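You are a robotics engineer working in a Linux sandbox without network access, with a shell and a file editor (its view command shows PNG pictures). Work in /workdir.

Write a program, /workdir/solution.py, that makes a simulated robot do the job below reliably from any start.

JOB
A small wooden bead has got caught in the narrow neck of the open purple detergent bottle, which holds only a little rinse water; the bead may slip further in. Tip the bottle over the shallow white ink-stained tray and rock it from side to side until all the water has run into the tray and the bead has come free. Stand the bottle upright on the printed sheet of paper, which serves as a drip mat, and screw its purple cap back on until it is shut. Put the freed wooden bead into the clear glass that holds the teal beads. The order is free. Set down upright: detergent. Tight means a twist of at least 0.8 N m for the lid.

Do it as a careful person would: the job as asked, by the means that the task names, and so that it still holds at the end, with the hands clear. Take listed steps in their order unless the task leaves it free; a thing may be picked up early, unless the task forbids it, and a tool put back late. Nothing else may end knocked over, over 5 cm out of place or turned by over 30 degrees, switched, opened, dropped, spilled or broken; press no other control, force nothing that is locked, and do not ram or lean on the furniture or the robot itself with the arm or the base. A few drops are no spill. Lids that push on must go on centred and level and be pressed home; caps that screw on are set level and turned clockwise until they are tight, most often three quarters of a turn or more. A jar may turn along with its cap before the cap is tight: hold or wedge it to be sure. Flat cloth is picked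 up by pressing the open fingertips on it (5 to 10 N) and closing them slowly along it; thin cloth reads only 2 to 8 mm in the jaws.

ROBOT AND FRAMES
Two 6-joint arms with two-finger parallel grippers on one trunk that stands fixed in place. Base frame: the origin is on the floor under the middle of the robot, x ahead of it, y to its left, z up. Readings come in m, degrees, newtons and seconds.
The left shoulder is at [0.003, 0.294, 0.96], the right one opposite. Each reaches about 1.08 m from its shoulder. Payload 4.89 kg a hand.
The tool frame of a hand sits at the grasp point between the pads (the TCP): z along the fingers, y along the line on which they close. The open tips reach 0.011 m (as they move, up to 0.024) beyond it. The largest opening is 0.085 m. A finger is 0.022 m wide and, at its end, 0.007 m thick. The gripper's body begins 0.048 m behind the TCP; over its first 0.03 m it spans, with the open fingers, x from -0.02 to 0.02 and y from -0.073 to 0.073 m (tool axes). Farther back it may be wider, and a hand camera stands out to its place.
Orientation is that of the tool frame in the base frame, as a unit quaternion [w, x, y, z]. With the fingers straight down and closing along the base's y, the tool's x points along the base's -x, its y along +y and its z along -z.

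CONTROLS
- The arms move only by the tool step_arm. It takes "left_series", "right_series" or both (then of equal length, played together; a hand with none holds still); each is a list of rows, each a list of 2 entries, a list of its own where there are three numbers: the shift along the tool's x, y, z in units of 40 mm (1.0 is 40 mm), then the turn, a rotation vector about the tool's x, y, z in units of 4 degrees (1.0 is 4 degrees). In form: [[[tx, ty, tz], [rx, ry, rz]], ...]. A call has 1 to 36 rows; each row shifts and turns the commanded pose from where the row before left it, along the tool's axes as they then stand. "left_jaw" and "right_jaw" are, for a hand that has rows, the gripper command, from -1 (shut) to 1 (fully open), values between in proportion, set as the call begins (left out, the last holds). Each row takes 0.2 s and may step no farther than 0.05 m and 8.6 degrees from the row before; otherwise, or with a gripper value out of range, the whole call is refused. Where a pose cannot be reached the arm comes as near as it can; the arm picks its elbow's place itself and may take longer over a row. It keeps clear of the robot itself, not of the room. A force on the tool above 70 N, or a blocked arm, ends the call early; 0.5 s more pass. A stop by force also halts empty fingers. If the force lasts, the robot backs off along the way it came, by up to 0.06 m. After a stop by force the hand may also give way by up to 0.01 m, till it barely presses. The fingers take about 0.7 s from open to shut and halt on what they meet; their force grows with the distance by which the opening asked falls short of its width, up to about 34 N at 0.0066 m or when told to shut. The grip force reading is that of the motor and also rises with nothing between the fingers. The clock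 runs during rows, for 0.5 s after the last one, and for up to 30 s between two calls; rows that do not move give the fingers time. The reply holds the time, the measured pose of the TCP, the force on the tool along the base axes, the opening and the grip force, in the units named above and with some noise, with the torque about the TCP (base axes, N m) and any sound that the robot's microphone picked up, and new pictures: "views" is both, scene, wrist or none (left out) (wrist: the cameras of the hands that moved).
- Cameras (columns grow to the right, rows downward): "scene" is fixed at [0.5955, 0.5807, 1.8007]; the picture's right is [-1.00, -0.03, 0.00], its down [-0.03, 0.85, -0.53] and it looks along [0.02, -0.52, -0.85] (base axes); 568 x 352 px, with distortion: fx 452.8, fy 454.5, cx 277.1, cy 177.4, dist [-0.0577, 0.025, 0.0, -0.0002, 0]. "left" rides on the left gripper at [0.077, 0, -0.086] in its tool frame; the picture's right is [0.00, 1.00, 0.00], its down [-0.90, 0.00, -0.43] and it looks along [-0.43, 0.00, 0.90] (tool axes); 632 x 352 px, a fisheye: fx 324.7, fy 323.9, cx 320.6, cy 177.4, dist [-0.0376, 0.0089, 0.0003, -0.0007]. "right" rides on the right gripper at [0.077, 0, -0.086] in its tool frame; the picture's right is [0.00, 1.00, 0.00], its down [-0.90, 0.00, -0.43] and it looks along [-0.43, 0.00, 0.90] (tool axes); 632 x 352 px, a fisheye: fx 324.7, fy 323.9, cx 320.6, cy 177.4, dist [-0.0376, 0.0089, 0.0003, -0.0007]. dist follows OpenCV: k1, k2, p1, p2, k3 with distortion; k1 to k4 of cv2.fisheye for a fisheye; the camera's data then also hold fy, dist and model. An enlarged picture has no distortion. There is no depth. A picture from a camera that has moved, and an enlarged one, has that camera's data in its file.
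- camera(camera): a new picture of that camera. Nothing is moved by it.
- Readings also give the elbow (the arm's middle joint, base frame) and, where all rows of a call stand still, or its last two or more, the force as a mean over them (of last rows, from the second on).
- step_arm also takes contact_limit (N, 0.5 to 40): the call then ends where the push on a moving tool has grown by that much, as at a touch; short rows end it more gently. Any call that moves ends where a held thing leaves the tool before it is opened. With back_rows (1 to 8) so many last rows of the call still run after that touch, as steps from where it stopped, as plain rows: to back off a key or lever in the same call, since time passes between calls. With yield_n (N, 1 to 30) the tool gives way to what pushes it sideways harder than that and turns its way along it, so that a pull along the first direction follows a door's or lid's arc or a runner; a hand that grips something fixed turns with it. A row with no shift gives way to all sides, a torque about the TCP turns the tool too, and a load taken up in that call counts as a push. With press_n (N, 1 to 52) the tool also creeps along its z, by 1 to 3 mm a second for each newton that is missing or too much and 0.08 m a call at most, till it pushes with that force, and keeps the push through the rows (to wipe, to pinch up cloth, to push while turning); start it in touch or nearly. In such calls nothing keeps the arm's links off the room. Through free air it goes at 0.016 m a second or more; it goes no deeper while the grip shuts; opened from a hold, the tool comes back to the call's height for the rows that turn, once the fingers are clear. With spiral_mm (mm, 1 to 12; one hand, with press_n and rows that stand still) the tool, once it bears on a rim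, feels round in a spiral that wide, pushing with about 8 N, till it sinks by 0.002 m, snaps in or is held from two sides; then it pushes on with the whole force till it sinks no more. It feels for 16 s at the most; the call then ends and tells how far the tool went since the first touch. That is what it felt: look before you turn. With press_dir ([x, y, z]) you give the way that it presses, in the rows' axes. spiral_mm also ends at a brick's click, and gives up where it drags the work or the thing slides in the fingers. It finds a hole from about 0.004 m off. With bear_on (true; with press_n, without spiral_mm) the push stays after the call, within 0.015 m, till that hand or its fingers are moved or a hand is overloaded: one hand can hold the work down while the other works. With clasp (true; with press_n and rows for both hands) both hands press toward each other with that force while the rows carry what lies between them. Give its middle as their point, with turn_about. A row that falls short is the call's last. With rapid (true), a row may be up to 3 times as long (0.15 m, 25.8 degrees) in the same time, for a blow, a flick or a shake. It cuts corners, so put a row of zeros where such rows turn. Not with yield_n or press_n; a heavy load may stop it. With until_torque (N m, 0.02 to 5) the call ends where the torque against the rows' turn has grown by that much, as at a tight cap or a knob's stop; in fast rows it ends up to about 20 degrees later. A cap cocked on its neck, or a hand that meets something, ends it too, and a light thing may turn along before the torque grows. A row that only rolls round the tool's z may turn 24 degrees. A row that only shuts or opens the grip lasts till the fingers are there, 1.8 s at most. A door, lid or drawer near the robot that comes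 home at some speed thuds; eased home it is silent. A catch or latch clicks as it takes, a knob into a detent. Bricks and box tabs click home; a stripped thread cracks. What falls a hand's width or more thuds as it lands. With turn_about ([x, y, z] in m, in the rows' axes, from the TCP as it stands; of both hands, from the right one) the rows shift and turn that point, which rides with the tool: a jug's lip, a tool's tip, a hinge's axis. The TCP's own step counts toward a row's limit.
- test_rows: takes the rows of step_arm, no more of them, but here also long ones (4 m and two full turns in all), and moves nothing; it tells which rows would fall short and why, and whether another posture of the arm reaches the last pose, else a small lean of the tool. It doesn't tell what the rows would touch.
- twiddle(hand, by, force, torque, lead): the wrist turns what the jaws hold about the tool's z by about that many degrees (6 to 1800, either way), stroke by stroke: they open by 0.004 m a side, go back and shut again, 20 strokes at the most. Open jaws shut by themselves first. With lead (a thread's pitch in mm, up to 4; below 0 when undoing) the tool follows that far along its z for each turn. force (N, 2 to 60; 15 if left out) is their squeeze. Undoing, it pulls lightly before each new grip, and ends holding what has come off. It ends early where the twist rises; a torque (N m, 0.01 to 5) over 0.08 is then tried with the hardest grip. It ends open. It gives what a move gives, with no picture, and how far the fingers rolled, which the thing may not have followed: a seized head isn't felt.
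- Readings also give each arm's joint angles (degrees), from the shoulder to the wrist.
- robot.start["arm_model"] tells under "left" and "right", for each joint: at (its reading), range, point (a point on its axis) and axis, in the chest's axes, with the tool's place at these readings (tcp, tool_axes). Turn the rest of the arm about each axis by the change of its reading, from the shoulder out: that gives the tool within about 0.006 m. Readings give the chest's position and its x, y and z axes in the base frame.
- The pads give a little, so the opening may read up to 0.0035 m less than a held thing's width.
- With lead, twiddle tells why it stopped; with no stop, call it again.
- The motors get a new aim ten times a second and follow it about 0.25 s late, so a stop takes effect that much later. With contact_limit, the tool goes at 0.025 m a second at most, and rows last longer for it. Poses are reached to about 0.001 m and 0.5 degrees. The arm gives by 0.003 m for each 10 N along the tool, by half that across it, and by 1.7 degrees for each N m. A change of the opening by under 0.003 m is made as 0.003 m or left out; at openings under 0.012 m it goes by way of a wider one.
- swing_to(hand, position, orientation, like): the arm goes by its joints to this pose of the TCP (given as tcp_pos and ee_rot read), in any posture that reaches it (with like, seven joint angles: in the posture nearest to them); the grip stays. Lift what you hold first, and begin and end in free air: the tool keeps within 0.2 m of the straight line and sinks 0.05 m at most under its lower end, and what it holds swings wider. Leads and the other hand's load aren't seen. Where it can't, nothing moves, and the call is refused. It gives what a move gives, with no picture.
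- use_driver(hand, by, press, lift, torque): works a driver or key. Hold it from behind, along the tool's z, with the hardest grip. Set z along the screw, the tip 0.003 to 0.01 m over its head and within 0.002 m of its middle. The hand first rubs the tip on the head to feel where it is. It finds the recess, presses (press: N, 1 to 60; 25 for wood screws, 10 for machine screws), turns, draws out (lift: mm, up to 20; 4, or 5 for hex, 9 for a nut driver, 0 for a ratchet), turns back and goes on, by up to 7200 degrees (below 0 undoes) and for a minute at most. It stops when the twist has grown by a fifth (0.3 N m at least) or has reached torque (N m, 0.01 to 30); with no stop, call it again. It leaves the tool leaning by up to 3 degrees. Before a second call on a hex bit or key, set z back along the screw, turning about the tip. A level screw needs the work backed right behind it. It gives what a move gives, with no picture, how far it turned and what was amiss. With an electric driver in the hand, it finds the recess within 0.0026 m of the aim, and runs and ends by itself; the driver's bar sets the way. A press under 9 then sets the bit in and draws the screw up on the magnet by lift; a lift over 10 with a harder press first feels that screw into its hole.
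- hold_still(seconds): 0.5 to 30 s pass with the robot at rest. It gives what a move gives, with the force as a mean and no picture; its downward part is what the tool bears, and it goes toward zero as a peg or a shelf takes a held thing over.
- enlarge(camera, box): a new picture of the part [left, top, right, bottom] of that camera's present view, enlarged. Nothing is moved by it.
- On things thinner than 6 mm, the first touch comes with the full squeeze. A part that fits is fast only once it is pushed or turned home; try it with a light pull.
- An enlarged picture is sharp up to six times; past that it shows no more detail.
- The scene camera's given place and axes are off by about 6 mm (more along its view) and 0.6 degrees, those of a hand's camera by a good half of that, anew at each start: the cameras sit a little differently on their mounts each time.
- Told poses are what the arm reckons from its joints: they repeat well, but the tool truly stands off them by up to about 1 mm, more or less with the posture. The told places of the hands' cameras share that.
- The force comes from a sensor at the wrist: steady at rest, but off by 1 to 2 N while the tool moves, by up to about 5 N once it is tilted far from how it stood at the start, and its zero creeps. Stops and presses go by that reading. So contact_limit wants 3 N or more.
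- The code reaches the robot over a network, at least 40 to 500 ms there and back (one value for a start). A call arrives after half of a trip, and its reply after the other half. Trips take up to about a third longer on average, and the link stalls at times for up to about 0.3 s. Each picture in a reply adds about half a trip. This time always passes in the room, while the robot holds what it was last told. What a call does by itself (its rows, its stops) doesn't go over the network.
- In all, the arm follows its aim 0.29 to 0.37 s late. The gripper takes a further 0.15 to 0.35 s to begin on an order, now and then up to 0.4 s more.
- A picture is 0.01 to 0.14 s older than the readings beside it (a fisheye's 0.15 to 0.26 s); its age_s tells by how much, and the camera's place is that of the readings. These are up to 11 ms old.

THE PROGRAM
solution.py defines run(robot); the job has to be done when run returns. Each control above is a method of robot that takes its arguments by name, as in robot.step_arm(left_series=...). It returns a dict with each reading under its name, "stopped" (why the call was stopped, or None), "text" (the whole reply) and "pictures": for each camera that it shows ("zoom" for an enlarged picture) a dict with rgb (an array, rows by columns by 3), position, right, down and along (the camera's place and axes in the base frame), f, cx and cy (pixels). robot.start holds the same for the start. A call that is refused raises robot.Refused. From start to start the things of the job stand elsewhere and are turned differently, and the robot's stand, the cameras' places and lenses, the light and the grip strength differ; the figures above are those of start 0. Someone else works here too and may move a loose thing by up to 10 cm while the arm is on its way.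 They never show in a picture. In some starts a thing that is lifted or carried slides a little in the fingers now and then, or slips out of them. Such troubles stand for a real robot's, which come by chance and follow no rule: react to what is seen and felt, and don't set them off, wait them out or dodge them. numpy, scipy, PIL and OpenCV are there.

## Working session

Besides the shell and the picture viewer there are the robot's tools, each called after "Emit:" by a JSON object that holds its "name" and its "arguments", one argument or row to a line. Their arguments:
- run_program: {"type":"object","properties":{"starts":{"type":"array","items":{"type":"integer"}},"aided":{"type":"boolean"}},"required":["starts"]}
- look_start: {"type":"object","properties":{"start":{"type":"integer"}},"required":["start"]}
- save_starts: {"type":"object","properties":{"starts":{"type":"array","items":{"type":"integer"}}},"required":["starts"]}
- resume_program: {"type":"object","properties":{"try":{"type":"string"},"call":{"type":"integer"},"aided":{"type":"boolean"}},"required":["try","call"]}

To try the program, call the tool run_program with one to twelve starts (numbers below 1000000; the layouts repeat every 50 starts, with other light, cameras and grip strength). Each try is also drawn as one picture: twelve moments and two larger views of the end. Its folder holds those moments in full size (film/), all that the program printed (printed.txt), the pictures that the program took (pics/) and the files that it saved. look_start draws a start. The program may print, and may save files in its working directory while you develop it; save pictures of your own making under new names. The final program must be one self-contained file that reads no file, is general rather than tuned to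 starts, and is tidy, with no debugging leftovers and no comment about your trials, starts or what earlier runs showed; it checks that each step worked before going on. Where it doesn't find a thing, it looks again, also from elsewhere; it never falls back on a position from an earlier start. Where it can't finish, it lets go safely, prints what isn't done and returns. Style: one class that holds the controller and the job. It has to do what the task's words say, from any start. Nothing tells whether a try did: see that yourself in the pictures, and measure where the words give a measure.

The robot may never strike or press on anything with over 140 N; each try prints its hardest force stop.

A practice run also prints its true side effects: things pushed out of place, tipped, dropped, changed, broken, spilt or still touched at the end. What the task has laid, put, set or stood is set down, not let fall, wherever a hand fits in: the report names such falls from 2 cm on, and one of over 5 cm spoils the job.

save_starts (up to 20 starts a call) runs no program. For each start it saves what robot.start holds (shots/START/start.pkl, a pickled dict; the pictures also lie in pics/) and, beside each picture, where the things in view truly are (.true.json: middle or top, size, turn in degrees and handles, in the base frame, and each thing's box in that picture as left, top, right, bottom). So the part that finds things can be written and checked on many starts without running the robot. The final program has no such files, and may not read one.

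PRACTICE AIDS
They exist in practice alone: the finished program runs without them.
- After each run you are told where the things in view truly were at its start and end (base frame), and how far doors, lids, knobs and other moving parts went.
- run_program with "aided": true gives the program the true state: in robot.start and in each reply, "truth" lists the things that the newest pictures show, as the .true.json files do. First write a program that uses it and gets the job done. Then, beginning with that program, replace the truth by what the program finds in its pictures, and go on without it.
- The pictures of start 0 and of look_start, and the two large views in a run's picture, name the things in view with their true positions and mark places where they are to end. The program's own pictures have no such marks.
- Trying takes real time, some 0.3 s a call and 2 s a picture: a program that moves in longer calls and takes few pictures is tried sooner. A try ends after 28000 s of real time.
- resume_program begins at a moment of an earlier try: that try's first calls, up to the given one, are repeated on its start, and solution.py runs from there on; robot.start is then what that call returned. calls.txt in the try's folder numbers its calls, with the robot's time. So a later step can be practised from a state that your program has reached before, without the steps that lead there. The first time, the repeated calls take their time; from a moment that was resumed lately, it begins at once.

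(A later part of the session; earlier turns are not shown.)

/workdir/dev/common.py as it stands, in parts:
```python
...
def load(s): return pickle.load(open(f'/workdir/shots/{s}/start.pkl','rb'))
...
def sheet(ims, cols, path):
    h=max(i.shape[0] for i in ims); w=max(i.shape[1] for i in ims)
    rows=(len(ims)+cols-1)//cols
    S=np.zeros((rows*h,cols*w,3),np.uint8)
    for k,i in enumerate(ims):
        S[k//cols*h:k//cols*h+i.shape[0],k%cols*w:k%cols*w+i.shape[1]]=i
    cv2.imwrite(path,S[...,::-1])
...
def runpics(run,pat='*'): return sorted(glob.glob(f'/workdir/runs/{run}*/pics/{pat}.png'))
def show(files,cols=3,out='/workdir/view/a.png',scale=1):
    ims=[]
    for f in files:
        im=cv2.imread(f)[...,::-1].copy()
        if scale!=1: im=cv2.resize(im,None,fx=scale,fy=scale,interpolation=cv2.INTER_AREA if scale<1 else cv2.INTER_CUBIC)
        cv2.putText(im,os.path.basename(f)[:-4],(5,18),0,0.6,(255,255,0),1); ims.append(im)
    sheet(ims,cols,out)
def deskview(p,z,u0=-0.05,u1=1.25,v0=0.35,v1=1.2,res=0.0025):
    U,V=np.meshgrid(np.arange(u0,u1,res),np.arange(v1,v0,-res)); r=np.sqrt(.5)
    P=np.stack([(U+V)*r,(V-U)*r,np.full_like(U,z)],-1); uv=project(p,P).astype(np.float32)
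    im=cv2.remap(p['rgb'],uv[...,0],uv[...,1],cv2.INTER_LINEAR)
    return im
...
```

Emit:
{"name": "run_program", "arguments": {
  "starts": [30,31,32,33,34,35,36,37,38,39,50,55],
  "aided": true
}}

```text
start 30: the program ran to its end; ended at 9 s after 5 calls; force stops 0; side effects: none; picture: runs/021_start30/film.png
truly, at the start (base frame, m): laundry detergent middle [0.833, 0.047, 0.881], turned 149.0 degrees; mixing tray middle [0.68, 0.214, 0.748], turned 149.0 degrees; paper sheet middle [1.011, -0.212, 0.74], its own corners [[0.835, -0.222, 0.74], [0.977, -0.385, 0.74], [1.187, -0.202, 0.74], [1.046, -0.039, 0.74]], 100% lying open; wooden bead middle [0.841, 0.041, 0.99], turned 58.0 degrees; bead jar middle [0.528, 0.147, 0.786], turned -41.0 degrees
truly, at the end (base frame, m): laundry detergent middle [0.833, 0.047, 0.881], turned 149.0 degrees; mixing tray middle [0.68, 0.214, 0.748], turned 149.0 degrees; paper sheet middle [1.011, -0.212, 0.74], its own corners [[0.835, -0.222, 0.74], [0.977, -0.385, 0.74], [1.187, -0.202, 0.74], [1.046, -0.039, 0.74]], 100% lying open; wooden bead middle [0.841, 0.041, 0.99], turned 58.0 degrees; bead jar middle [0.528, 0.147, 0.786], turned -41.0 degrees

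start 31: the program ran to its end; ended at 7 s after 5 calls; force stops 0; side effects: none; picture: runs/021_start31/film.png
truly, at the start (base frame, m): laundry detergent middle [0.827, 0.153, 0.881], turned -92.0 degrees; mixing tray middle [0.544, 0.138, 0.748], turned -85.0 degrees; paper sheet middle [1.011, -0.212, 0.74], its own corners [[0.835, -0.222, 0.74], [0.977, -0.385, 0.74], [1.187, -0.202, 0.74], [1.046, -0.039, 0.74]], 100% lying open; wooden bead middle [0.828, 0.163, 0.99], turned 178.0 degrees; bead jar middle [0.461, 0.26, 0.786], turned -131.0 degrees
truly, at the end (base frame, m): laundry detergent middle [0.827, 0.153, 0.881], turned -92.0 degrees; mixing tray middle [0.544, 0.138, 0.748], turned -85.0 degrees; paper sheet middle [1.011, -0.212, 0.74], its own corners [[0.835, -0.222, 0.74], [0.977, -0.385, 0.74], [1.187, -0.202, 0.74], [1.046, -0.039, 0.74]], 100% lying open; wooden bead middle [0.828, 0.163, 0.99], turned 178.0 degrees; bead jar middle [0.461, 0.26, 0.786], turned -131.0 degrees

start 32: the program ran to its end; ended at 8 s after 5 calls; force stops 0; side effects: none; picture: runs/021_start32/film.png
truly, at the start (base frame, m): laundry detergent middle [0.834, -0.149, 0.881], turned -90.0 degrees; mixing tray middle [0.701, 0.115, 0.748], turned -34.0 degrees; paper sheet middle [1.047, -0.247, 0.74], its own corners [[0.87, -0.258, 0.74], [1.012, -0.421, 0.74], [1.223, -0.237, 0.74], [1.081, -0.074, 0.74]], 100% lying open; wooden bead middle [0.834, -0.139, 0.99], turned -180.0 degrees; bead jar middle [0.629, 0.418, 0.786], turned -101.0 degrees
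truly, at the end (base frame, m): laundry detergent middle [0.834, -0.149, 0.881], turned -90.0 degrees; mixing tray middle [0.701, 0.115, 0.748], turned -34.0 degrees; paper sheet middle [1.047, -0.247, 0.74], its own corners [[0.87, -0.258, 0.74], [1.012, -0.421, 0.74], [1.223, -0.237, 0.74], [1.081, -0.074, 0.74]], 100% lying open; wooden bead middle [0.834, -0.139, 0.99], turned -180.0 degrees; bead jar middle [0.629, 0.418, 0.786], turned -101.0 degrees

start 33: the program ran to its end; ended at 7 s after 5 calls; force stops 0; side effects: none; picture: runs/021_start33/film.png
truly, at the start (base frame, m): laundry detergent middle [0.943, -0.026, 0.881], turned 17.0 degrees; mixing tray middle [0.738, 0.287, 0.748], turned -163.0 degrees; paper sheet middle [1.047, -0.247, 0.74], its own corners [[0.87, -0.258, 0.74], [1.012, -0.421, 0.74], [1.223, -0.237, 0.74], [1.081, -0.074, 0.74]], 100% lying open; wooden bead middle [0.933, -0.029, 0.99], turned -73.0 degrees; bead jar middle [0.432, 0.326, 0.786], turned 29.0 degrees
truly, at the end (base frame, m): laundry detergent middle [0.943, -0.026, 0.881], turned 17.0 degrees; mixing tray middle [0.738, 0.287, 0.748], turned -163.0 degrees; paper sheet middle [1.047, -0.247, 0.74], its own corners [[0.87, -0.258, 0.74], [1.012, -0.421, 0.74], [1.223, -0.237, 0.74], [1.081, -0.074, 0.74]], 100% lying open; wooden bead middle [0.933, -0.029, 0.99], turned -73.0 degrees; bead jar middle [0.432, 0.326, 0.786], turned 29.0 degrees

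start 34: the program ran to its end; ended at 8 s after 5 calls; force stops 0; side effects: none; picture: runs/021_start34/film.png
truly, at the start (base frame, m): laundry detergent middle [0.829, -0.049, 0.881], turned -163.0 degrees; mixing tray middle [0.633, 0.09, 0.748], turned -114.0 degrees; paper sheet middle [1.011, -0.212, 0.74], its own corners [[0.835, -0.222, 0.74], [0.977, -0.385, 0.74], [1.187, -0.202, 0.74], [1.046, -0.039, 0.74]], 100% lying open; wooden bead middle [0.838, -0.046, 0.99], turned 107.0 degrees; bead jar middle [0.691, 0.261, 0.786], turned 21.0 degrees
truly, at the end (base frame, m): laundry detergent middle [0.829, -0.049, 0.881], turned -163.0 degrees; mixing tray middle [0.633, 0.09, 0.748], turned -114.0 degrees; paper sheet middle [1.011, -0.212, 0.74], its own corners [[0.835, -0.222, 0.74], [0.977, -0.385, 0.74], [1.187, -0.202, 0.74], [1.046, -0.039, 0.74]], 100% lying open; wooden bead middle [0.838, -0.046, 0.99], turned 107.0 degrees; bead jar middle [0.691, 0.261, 0.786], turned 21.0 degrees

start 35: the program ran to its end; ended at 8 s after 5 calls; force stops 0; side effects: none; picture: runs/021_start35/film.png
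truly, at the start (base frame, m): laundry detergent middle [0.89, -0.104, 0.881], turned -58.0 degrees; mixing tray middle [0.728, 0.278, 0.748], turned 135.0 degrees; paper sheet middle [1.047, -0.247, 0.74], its own corners [[0.87, -0.258, 0.74], [1.012, -0.421, 0.74], [1.223, -0.237, 0.74], [1.081, -0.074, 0.74]], 100% lying open; wooden bead middle [0.885, -0.095, 0.99], turned -148.0 degrees; bead jar middle [0.528, 0.26, 0.786], turned -93.0 degrees
truly, at the end (base frame, m): laundry detergent middle [0.89, -0.104, 0.881], turned -58.0 degrees; mixing tray middle [0.728, 0.278, 0.748], turned 135.0 degrees; paper sheet middle [1.047, -0.247, 0.74], its own corners [[0.87, -0.258, 0.74], [1.012, -0.421, 0.74], [1.223, -0.237, 0.74], [1.081, -0.074, 0.74]], 100% lying open; wooden bead middle [0.885, -0.095, 0.99], turned -148.0 degrees; bead jar middle [0.528, 0.26, 0.786], turned -93.0 degrees

start 36: the program ran to its end; ended at 8 s after 5 calls; force stops 0; side effects: none; picture: runs/021_start36/film.png
truly, at the start (base frame, m): laundry detergent middle [0.937, 0.032, 0.881], turned -119.0 degrees; mixing tray middle [0.724, 0.334, 0.748], turned 101.0 degrees; paper sheet middle [1.011, -0.212, 0.74], its own corners [[0.835, -0.222, 0.74], [0.977, -0.385, 0.74], [1.187, -0.202, 0.74], [1.046, -0.039, 0.74]], 100% lying open; wooden bead middle [0.942, 0.041, 0.99], turned 151.0 degrees; bead jar middle [0.357, 0.32, 0.786], turned -151.0 degrees
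truly, at the end (base frame, m): laundry detergent middle [0.937, 0.032, 0.881], turned -119.0 degrees; mixing tray middle [0.724, 0.334, 0.748], turned 101.0 degrees; paper sheet middle [1.011, -0.212, 0.74], its own corners [[0.835, -0.222, 0.74], [0.977, -0.385, 0.74], [1.187, -0.202, 0.74], [1.046, -0.039, 0.74]], 100% lying open; wooden bead middle [0.942, 0.041, 0.99], turned 151.0 degrees; bead jar middle [0.357, 0.32, 0.786], turned -151.0 degrees

start 37: the program ran to its end; ended at 9 s after 5 calls; force stops 0; side effects: none; picture: runs/021_start37/film.png
truly, at the start (base frame, m): laundry detergent middle [0.82, -0.053, 0.881], turned 23.0 degrees; mixing tray middle [0.689, 0.367, 0.748], turned -163.0 degrees; paper sheet middle [1.011, -0.212, 0.74], its own corners [[0.835, -0.222, 0.74], [0.977, -0.385, 0.74], [1.187, -0.202, 0.74], [1.046, -0.039, 0.74]], 100% lying open; wooden bead middle [0.81, -0.057, 0.99], turned -67.0 degrees; bead jar middle [0.525, 0.26, 0.786], turned 104.0 degrees
truly, at the end (base frame, m): laundry detergent middle [0.82, -0.053, 0.881], turned 23.0 degrees; mixing tray middle [0.689, 0.367, 0.748], turned -163.0 degrees; paper sheet middle [1.011, -0.212, 0.74], its own corners [[0.835, -0.222, 0.74], [0.977, -0.385, 0.74], [1.187, -0.202, 0.74], [1.046, -0.039, 0.74]], 100% lying open; wooden bead middle [0.81, -0.057, 0.99], turned -67.0 degrees; bead jar middle [0.525, 0.26, 0.786], turned 104.0 degrees

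start 38: the program ran to its end; ended at 7 s after 5 calls; force stops 0; side effects: none; picture: runs/021_start38/film.png
truly, at the start (base frame, m): laundry detergent middle [0.904, -0.008, 0.881], turned 158.0 degrees; mixing tray middle [0.638, 0.081, 0.748], turned 50.0 degrees; paper sheet middle [1.011, -0.212, 0.74], its own corners [[0.835, -0.222, 0.74], [0.977, -0.385, 0.74], [1.187, -0.202, 0.74], [1.046, -0.039, 0.74]], 100% lying open; wooden bead middle [0.913, -0.012, 0.99], turned 68.0 degrees; bead jar middle [0.528, 0.257, 0.786], turned -16.0 degrees
truly, at the end (base frame, m): laundry detergent middle [0.904, -0.008, 0.881], turned 158.0 degrees; mixing tray middle [0.638, 0.081, 0.748], turned 50.0 degrees; paper sheet middle [1.011, -0.212, 0.74], its own corners [[0.835, -0.222, 0.74], [0.977, -0.385, 0.74], [1.187, -0.202, 0.74], [1.046, -0.039, 0.74]], 100% lying open; wooden bead middle [0.913, -0.012, 0.99], turned 68.0 degrees; bead jar middle [0.528, 0.257, 0.786], turned -16.0 degrees

start 39: the program ran to its end; ended at 7 s after 5 calls; force stops 0; side effects: none; picture: runs/021_start39/film.png
truly, at the start (base frame, m): laundry detergent middle [0.933, 0.059, 0.881], turned 26.0 degrees; mixing tray middle [0.759, 0.247, 0.748], turned 158.0 degrees; paper sheet middle [1.011, -0.212, 0.74], its own corners [[0.835, -0.222, 0.74], [0.977, -0.385, 0.74], [1.187, -0.202, 0.74], [1.046, -0.039, 0.74]], 100% lying open; wooden bead middle [0.924, 0.055, 0.99], turned -64.0 degrees; bead jar middle [0.517, 0.268, 0.786], turned 137.0 degrees
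truly, at the end (base frame, m): laundry detergent middle [0.933, 0.059, 0.881], turned 26.0 degrees; mixing tray middle [0.759, 0.247, 0.748], turned 158.0 degrees; paper sheet middle [1.011, -0.212, 0.74], its own corners [[0.835, -0.222, 0.74], [0.977, -0.385, 0.74], [1.187, -0.202, 0.74], [1.046, -0.039, 0.74]], 100% lying open; wooden bead middle [0.924, 0.055, 0.99], turned -64.0 degrees; bead jar middle [0.517, 0.268, 0.786], turned 137.0 degrees

start 50: the program ran to its end; ended at 7 s after 5 calls; force stops 0; side effects: none; picture: runs/021_start50/film.png
truly, at the start (base frame, m): laundry detergent middle [0.942, 0.075, 0.881], turned 33.0 degrees; mixing tray middle [0.811, 0.227, 0.748], turned -144.0 degrees; paper sheet middle [1.082, -0.283, 0.74], its own corners [[0.906, -0.293, 0.74], [1.047, -0.456, 0.74], [1.258, -0.273, 0.74], [1.116, -0.11, 0.74]], 100% lying open; wooden bead middle [0.933, 0.069, 0.99], turned -57.0 degrees; bead jar middle [0.484, 0.202, 0.786], turned 44.0 degrees
truly, at the end (base frame, m): laundry detergent middle [0.942, 0.075, 0.881], turned 33.0 degrees; mixing tray middle [0.811, 0.227, 0.748], turned -144.0 degrees; paper sheet middle [1.082, -0.283, 0.74], its own corners [[0.906, -0.293, 0.74], [1.047, -0.456, 0.74], [1.258, -0.273, 0.74], [1.116, -0.11, 0.74]], 100% lying open; wooden bead middle [0.933, 0.069, 0.99], turned -57.0 degrees; bead jar middle [0.484, 0.202, 0.786], turned 44.0 degrees

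start 55: the program ran to its end; ended at 8 s after 5 calls; force stops 0; side effects: none; picture: runs/021_start55/film.png
truly, at the start (base frame, m): laundry detergent middle [0.849, 0.108, 0.881], turned -162.0 degrees; mixing tray middle [0.58, 0.132, 0.748], turned 100.0 degrees; paper sheet middle [1.011, -0.212, 0.74], its own corners [[0.835, -0.222, 0.74], [0.977, -0.385, 0.74], [1.187, -0.202, 0.74], [1.046, -0.039, 0.74]], 100% lying open; wooden bead middle [0.859, 0.111, 0.99], turned 108.0 degrees; bead jar middle [0.585, 0.4, 0.786], turned -40.0 degrees
truly, at the end (base frame, m): laundry detergent middle [0.849, 0.108, 0.881], turned -162.0 degrees; mixing tray middle [0.58, 0.132, 0.748], turned 100.0 degrees; paper sheet middle [1.011, -0.212, 0.74], its own corners [[0.835, -0.222, 0.74], [0.977, -0.385, 0.74], [1.187, -0.202, 0.74], [1.046, -0.039, 0.74]], 100% lying open; wooden bead middle [0.859, 0.111, 0.99], turned 108.0 degrees; bead jar middle [0.585, 0.4, 0.786], turned -40.0 degrees
```

```bash
cd /workdir/dev && cat > data.py <<'E'
import pickle,glob,re,numpy as np,cv2
from common import *
def logs(pat='0*'):
    out=[]
    for f in sorted(glob.glob(f'/workdir/runs/{pat}/log.pkl')):
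        run=f.split('/')[-2]; out.append((run,int(run.split('start')[1]),pickle.load(open(f,'rb'))))
    return out
def surveys():
    return [(r,n,l[0]) for r,n,l in logs() if r[:3] in('018','019','020','021')]
E
cat > v2.py <<'E'
from data import *
S=surveys(); print(len(S))
ims=[]
for r,n,e in S:
    im=deskview(e['shots']['left'],0.74,-0.08,1.15,0.35,0.95,0.003); cv2.putText(im,str(n),(3,14),0,0.5,(255,255,0),1); ims.append(im)
sheet(ims,5,'/workdir/view/a.png')
E
python3 v2.py
```

```text
40
```

View /workdir/view/a.png

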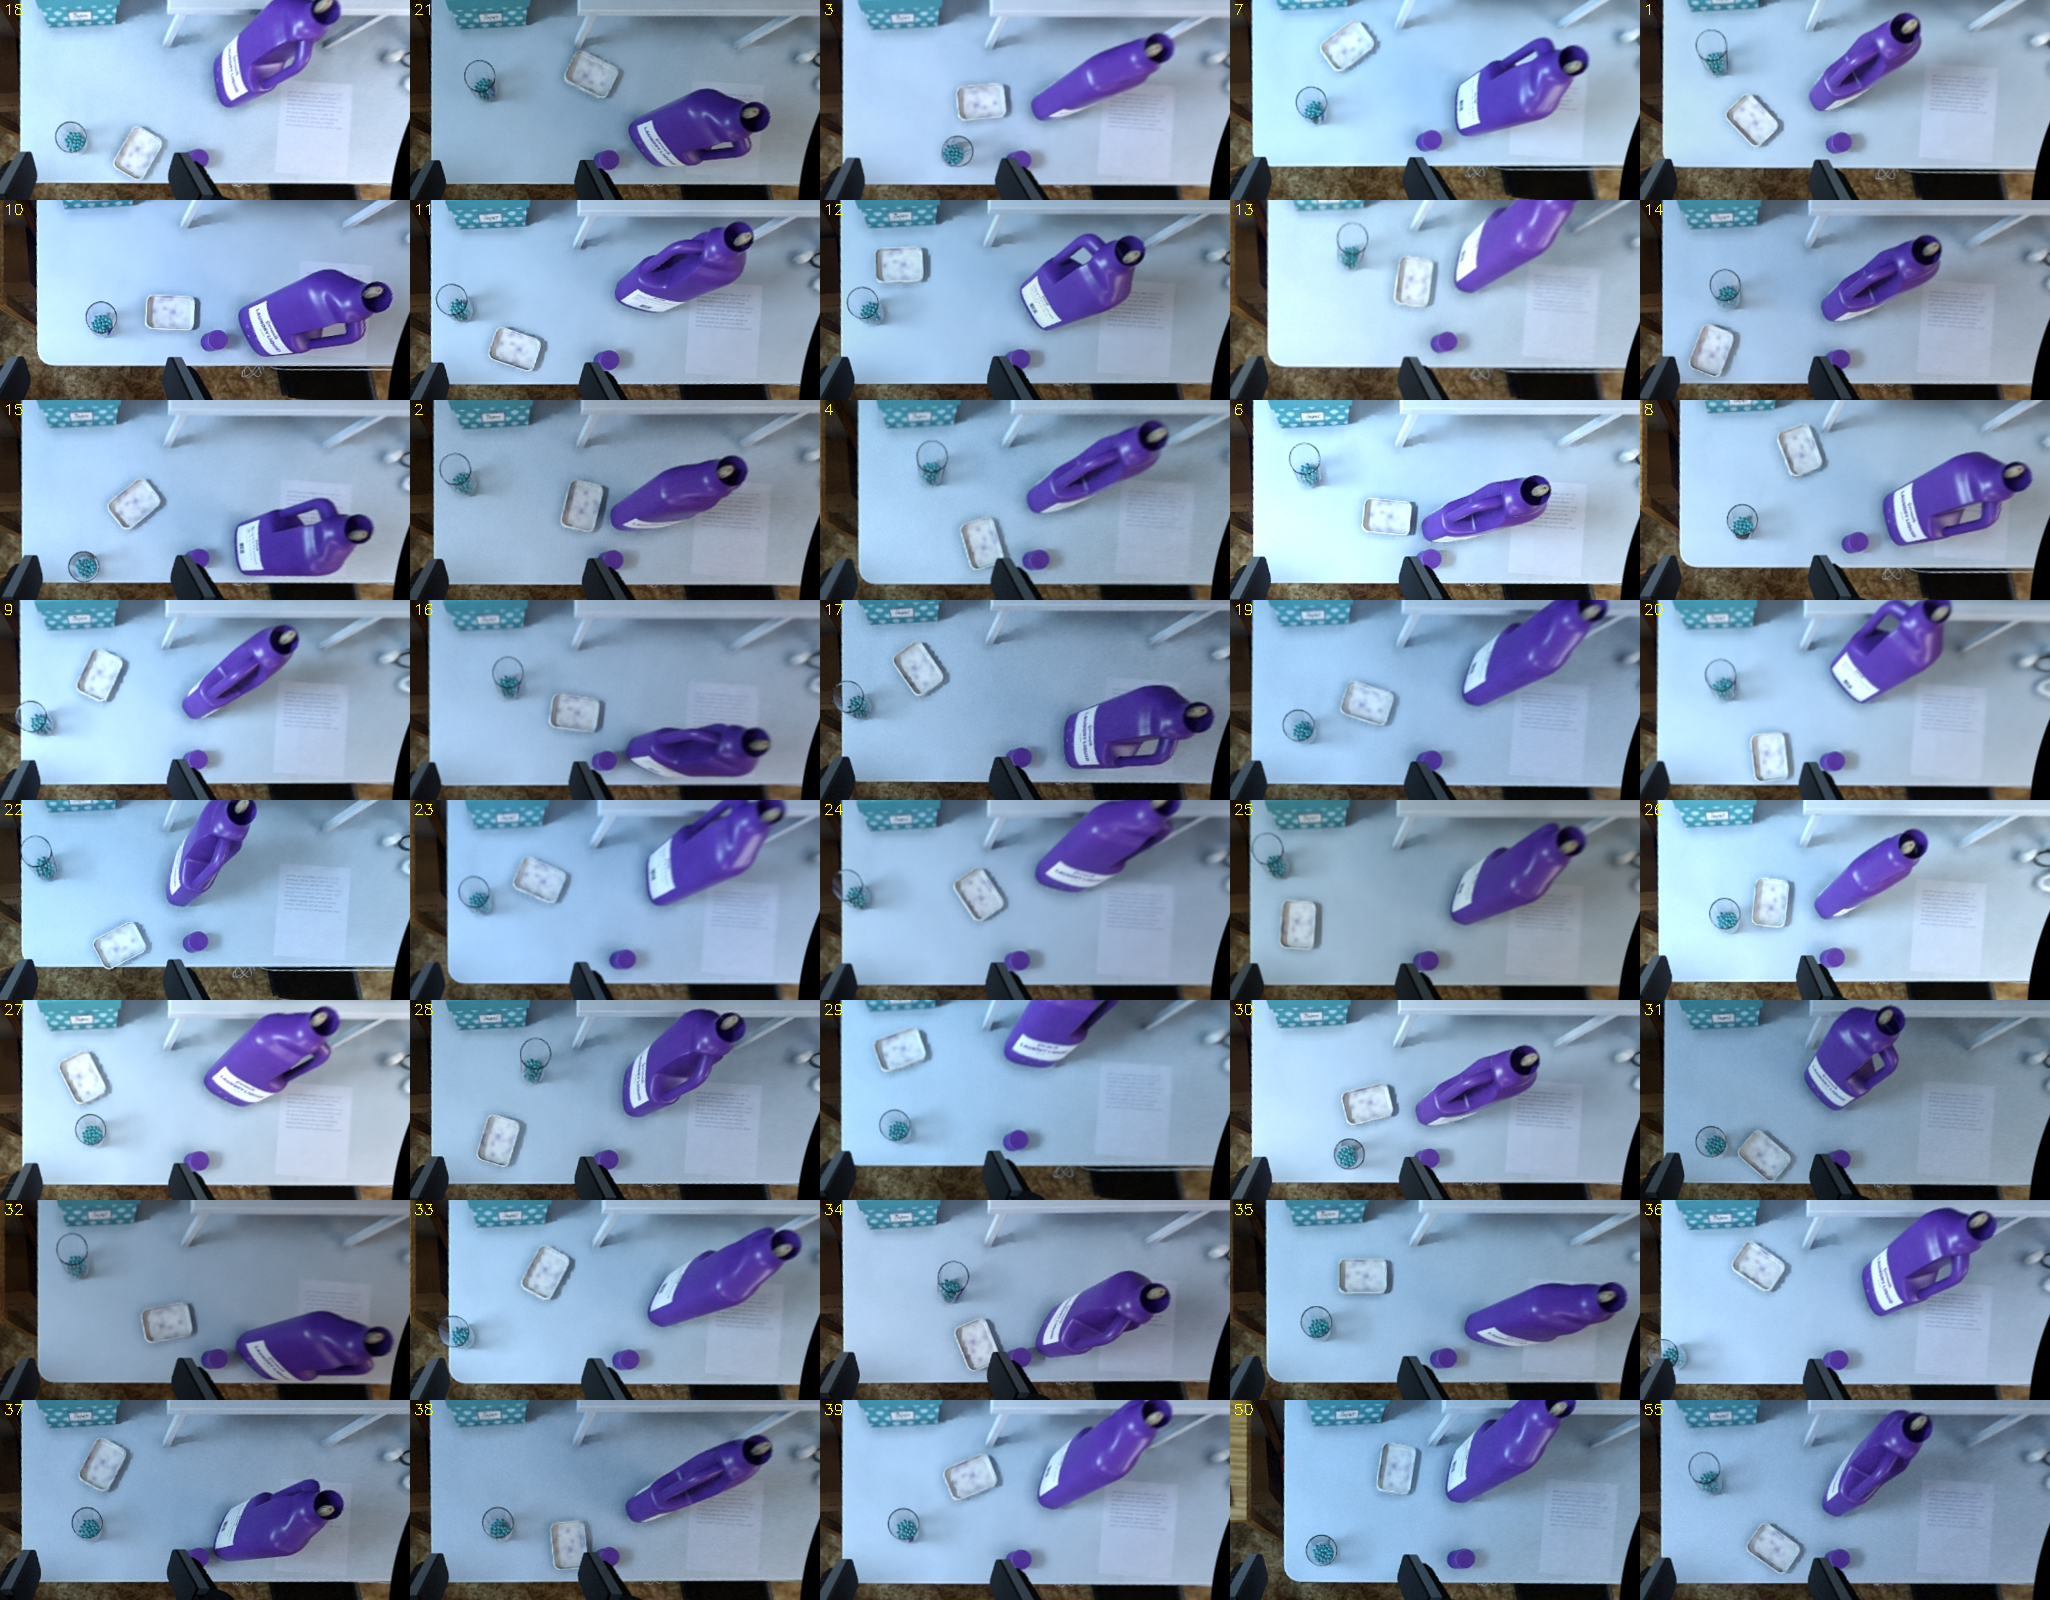

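```bash
cd /workdir/dev && cat > v3.py <<'E'
from data import *
S=surveys()
ims=[]
for r,n,e in S:
  if n in (21,13,27,6,17,34):
    im=deskview(e['shots']['left'],0.74,-0.08,1.15,0.35,0.95,0.002)
    L=np.log(cv2.GaussianBlur(im.astype(np.float32),(0,0),1)+4)
    a=L[...,0]-L[...,2]; b=(L[...,0]+L[...,2])/2-L[...,1]
    g=lambda x,s:np.repeat(np.clip(128+(x-np.median(x))*s,0,255).astype(np.uint8)[...,None],3,2)
    ims+=[im,g(a,600),g(b,1500)]
sheet(ims,3,'/workdir/view/a.png')
E
python3 v3.py
```

```text
(no output)
```

View /workdir/view/a.png

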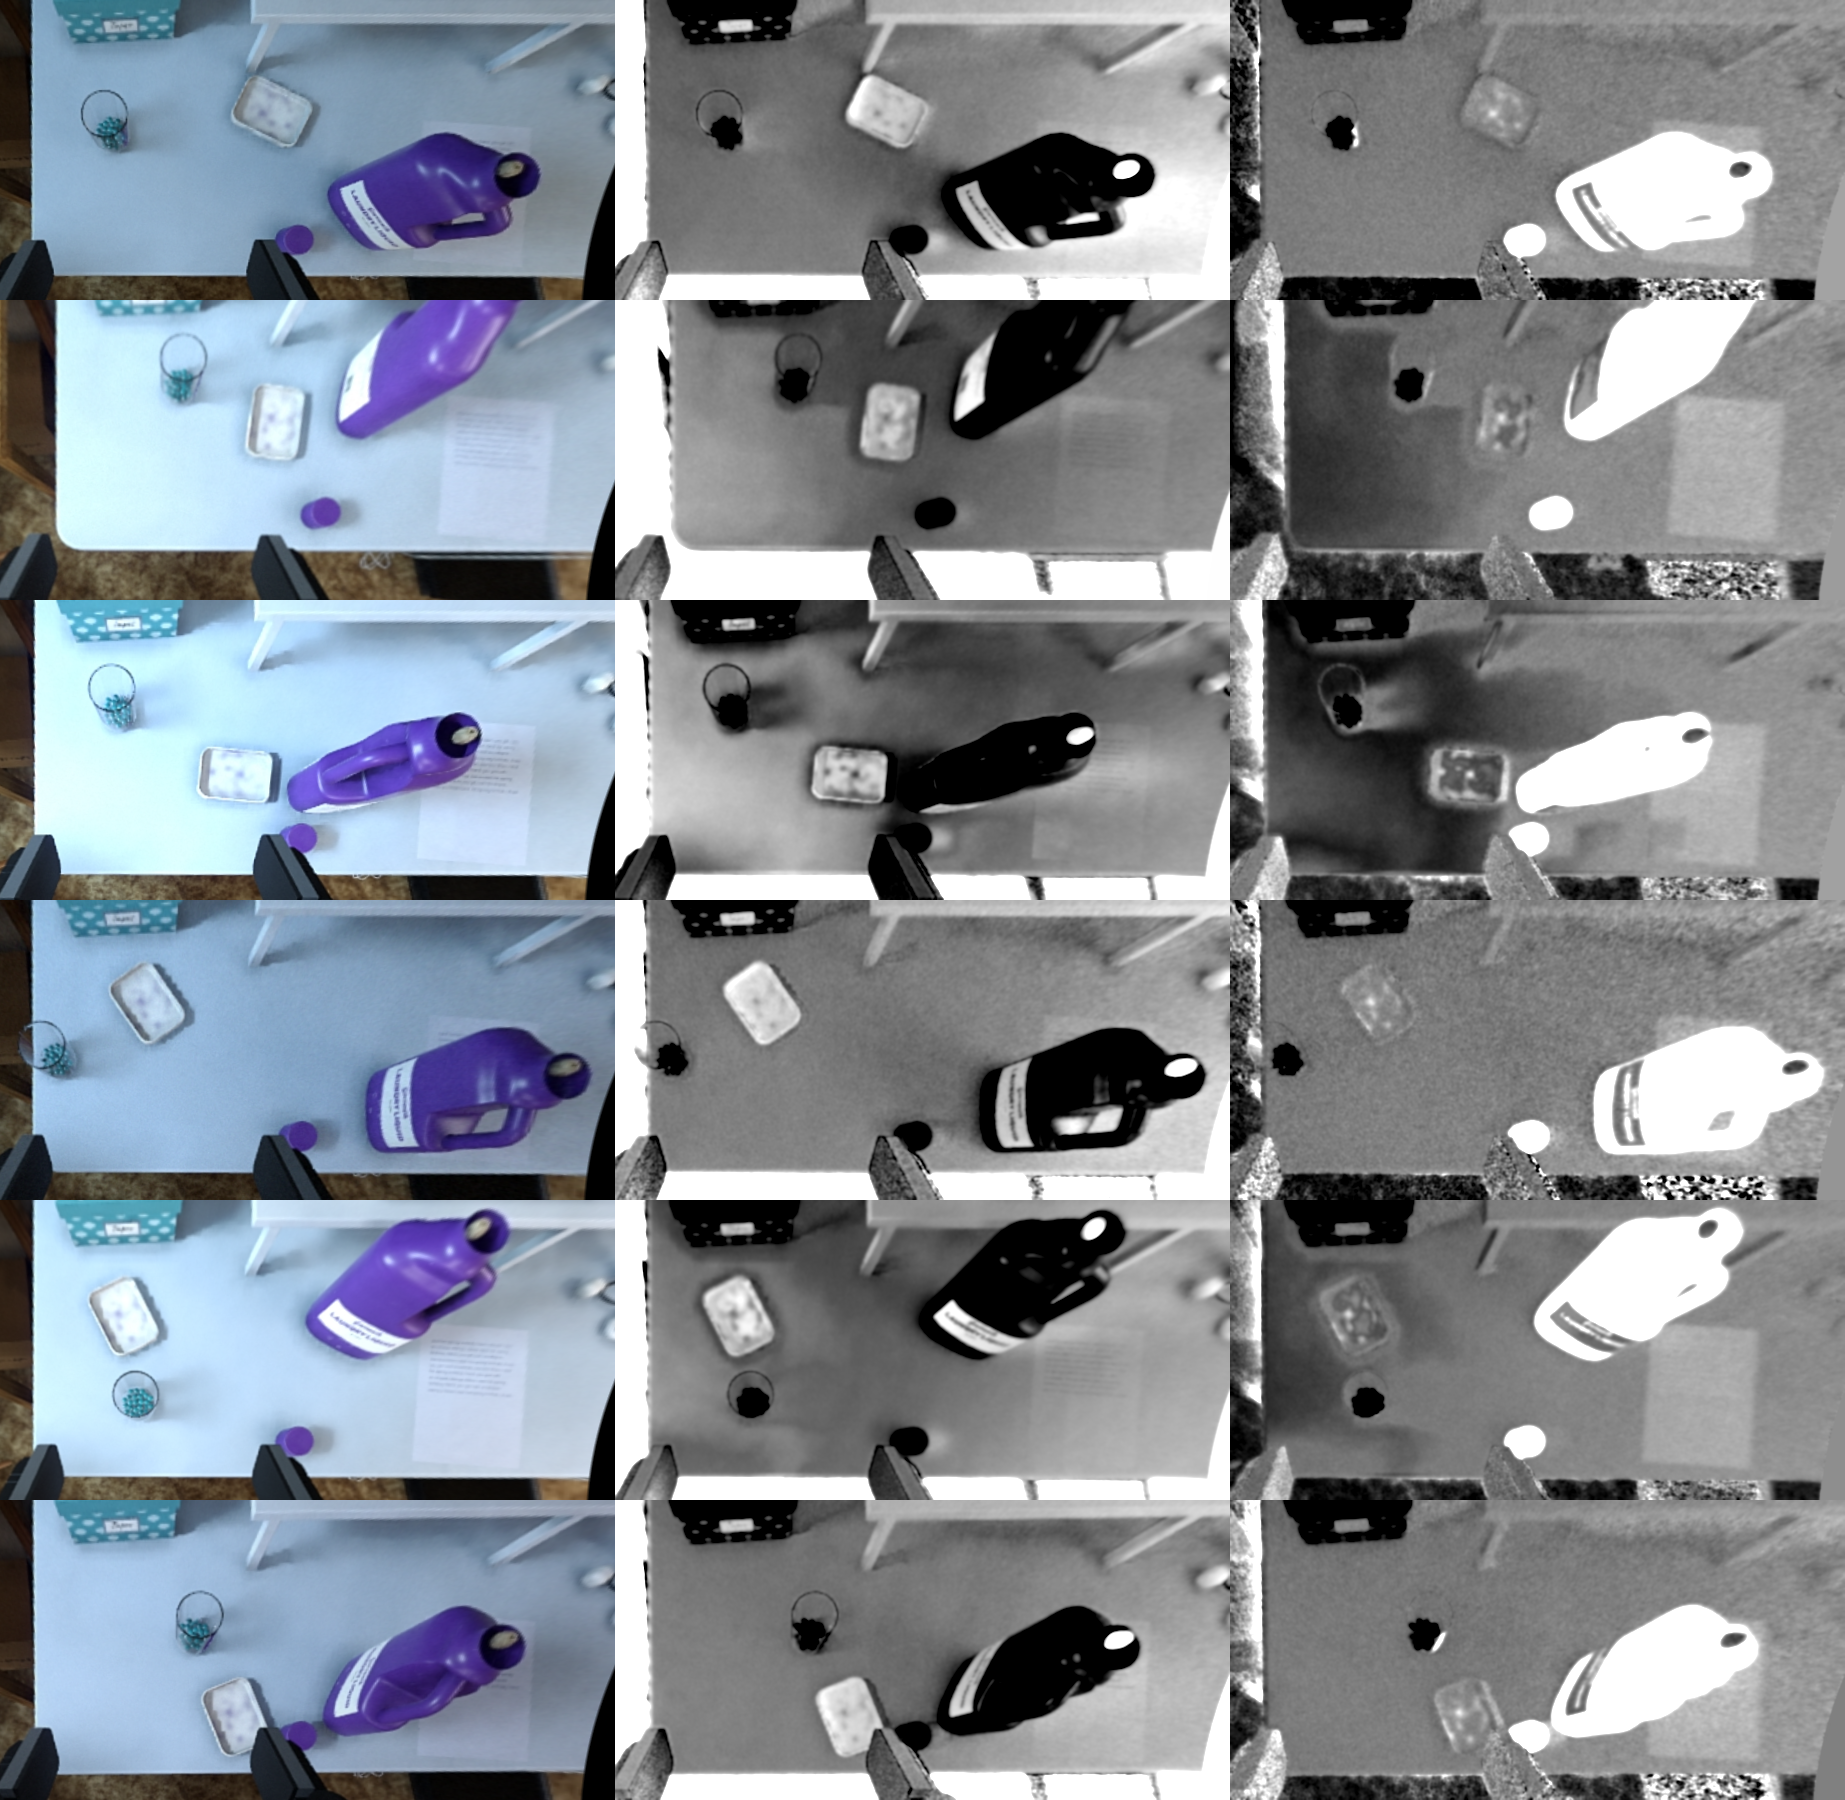

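```bash
cd /workdir/dev && cat > v4.py <<'E'
from data import *
import random
random.seed(3)
P=[]
for r,n,l in logs('01[89]*'):
    for i,e in enumerate(l):
        if e['name'] in('bottle','cap','tray'):
            for c in e['cameras']: P.append((f"{n} {i} {c}",e['shots'][c]))
random.shuffle(P)
ims=[]
for t,p in P[:15]:
    rgb=cv2.GaussianBlur(p['rgb'].astype(np.float32),(0,0),0.8); L=np.log(rgb+6)
    R,G,B=np.moveaxis(L,-1,0); pink=(R+B)/2-G; warm=R-B; light=rgb.mean(-1)
    purple=(pink>0.25)&(B-G>0.4)&(rgb[...,2]>25)
    bg=~purple&(((light>70)&(pink<0.12))|((warm>0.4)&(rgb[...,0]>40)))
    im=np.zeros_like(p['rgb']); im[purple]=(200,0,255); im[bg]=(0,140,0)
    a=np.hstack([p['rgb'],im]); a=cv2.resize(a,None,fx=.53,fy=.53,interpolation=cv2.INTER_AREA); cv2.putText(a,t,(3,14),0,0.5,(255,255,0),1); ims.append(a)
sheet(ims,3,'/workdir/view/a.png')
E
python3 v4.py
```

```text
(no output)
```

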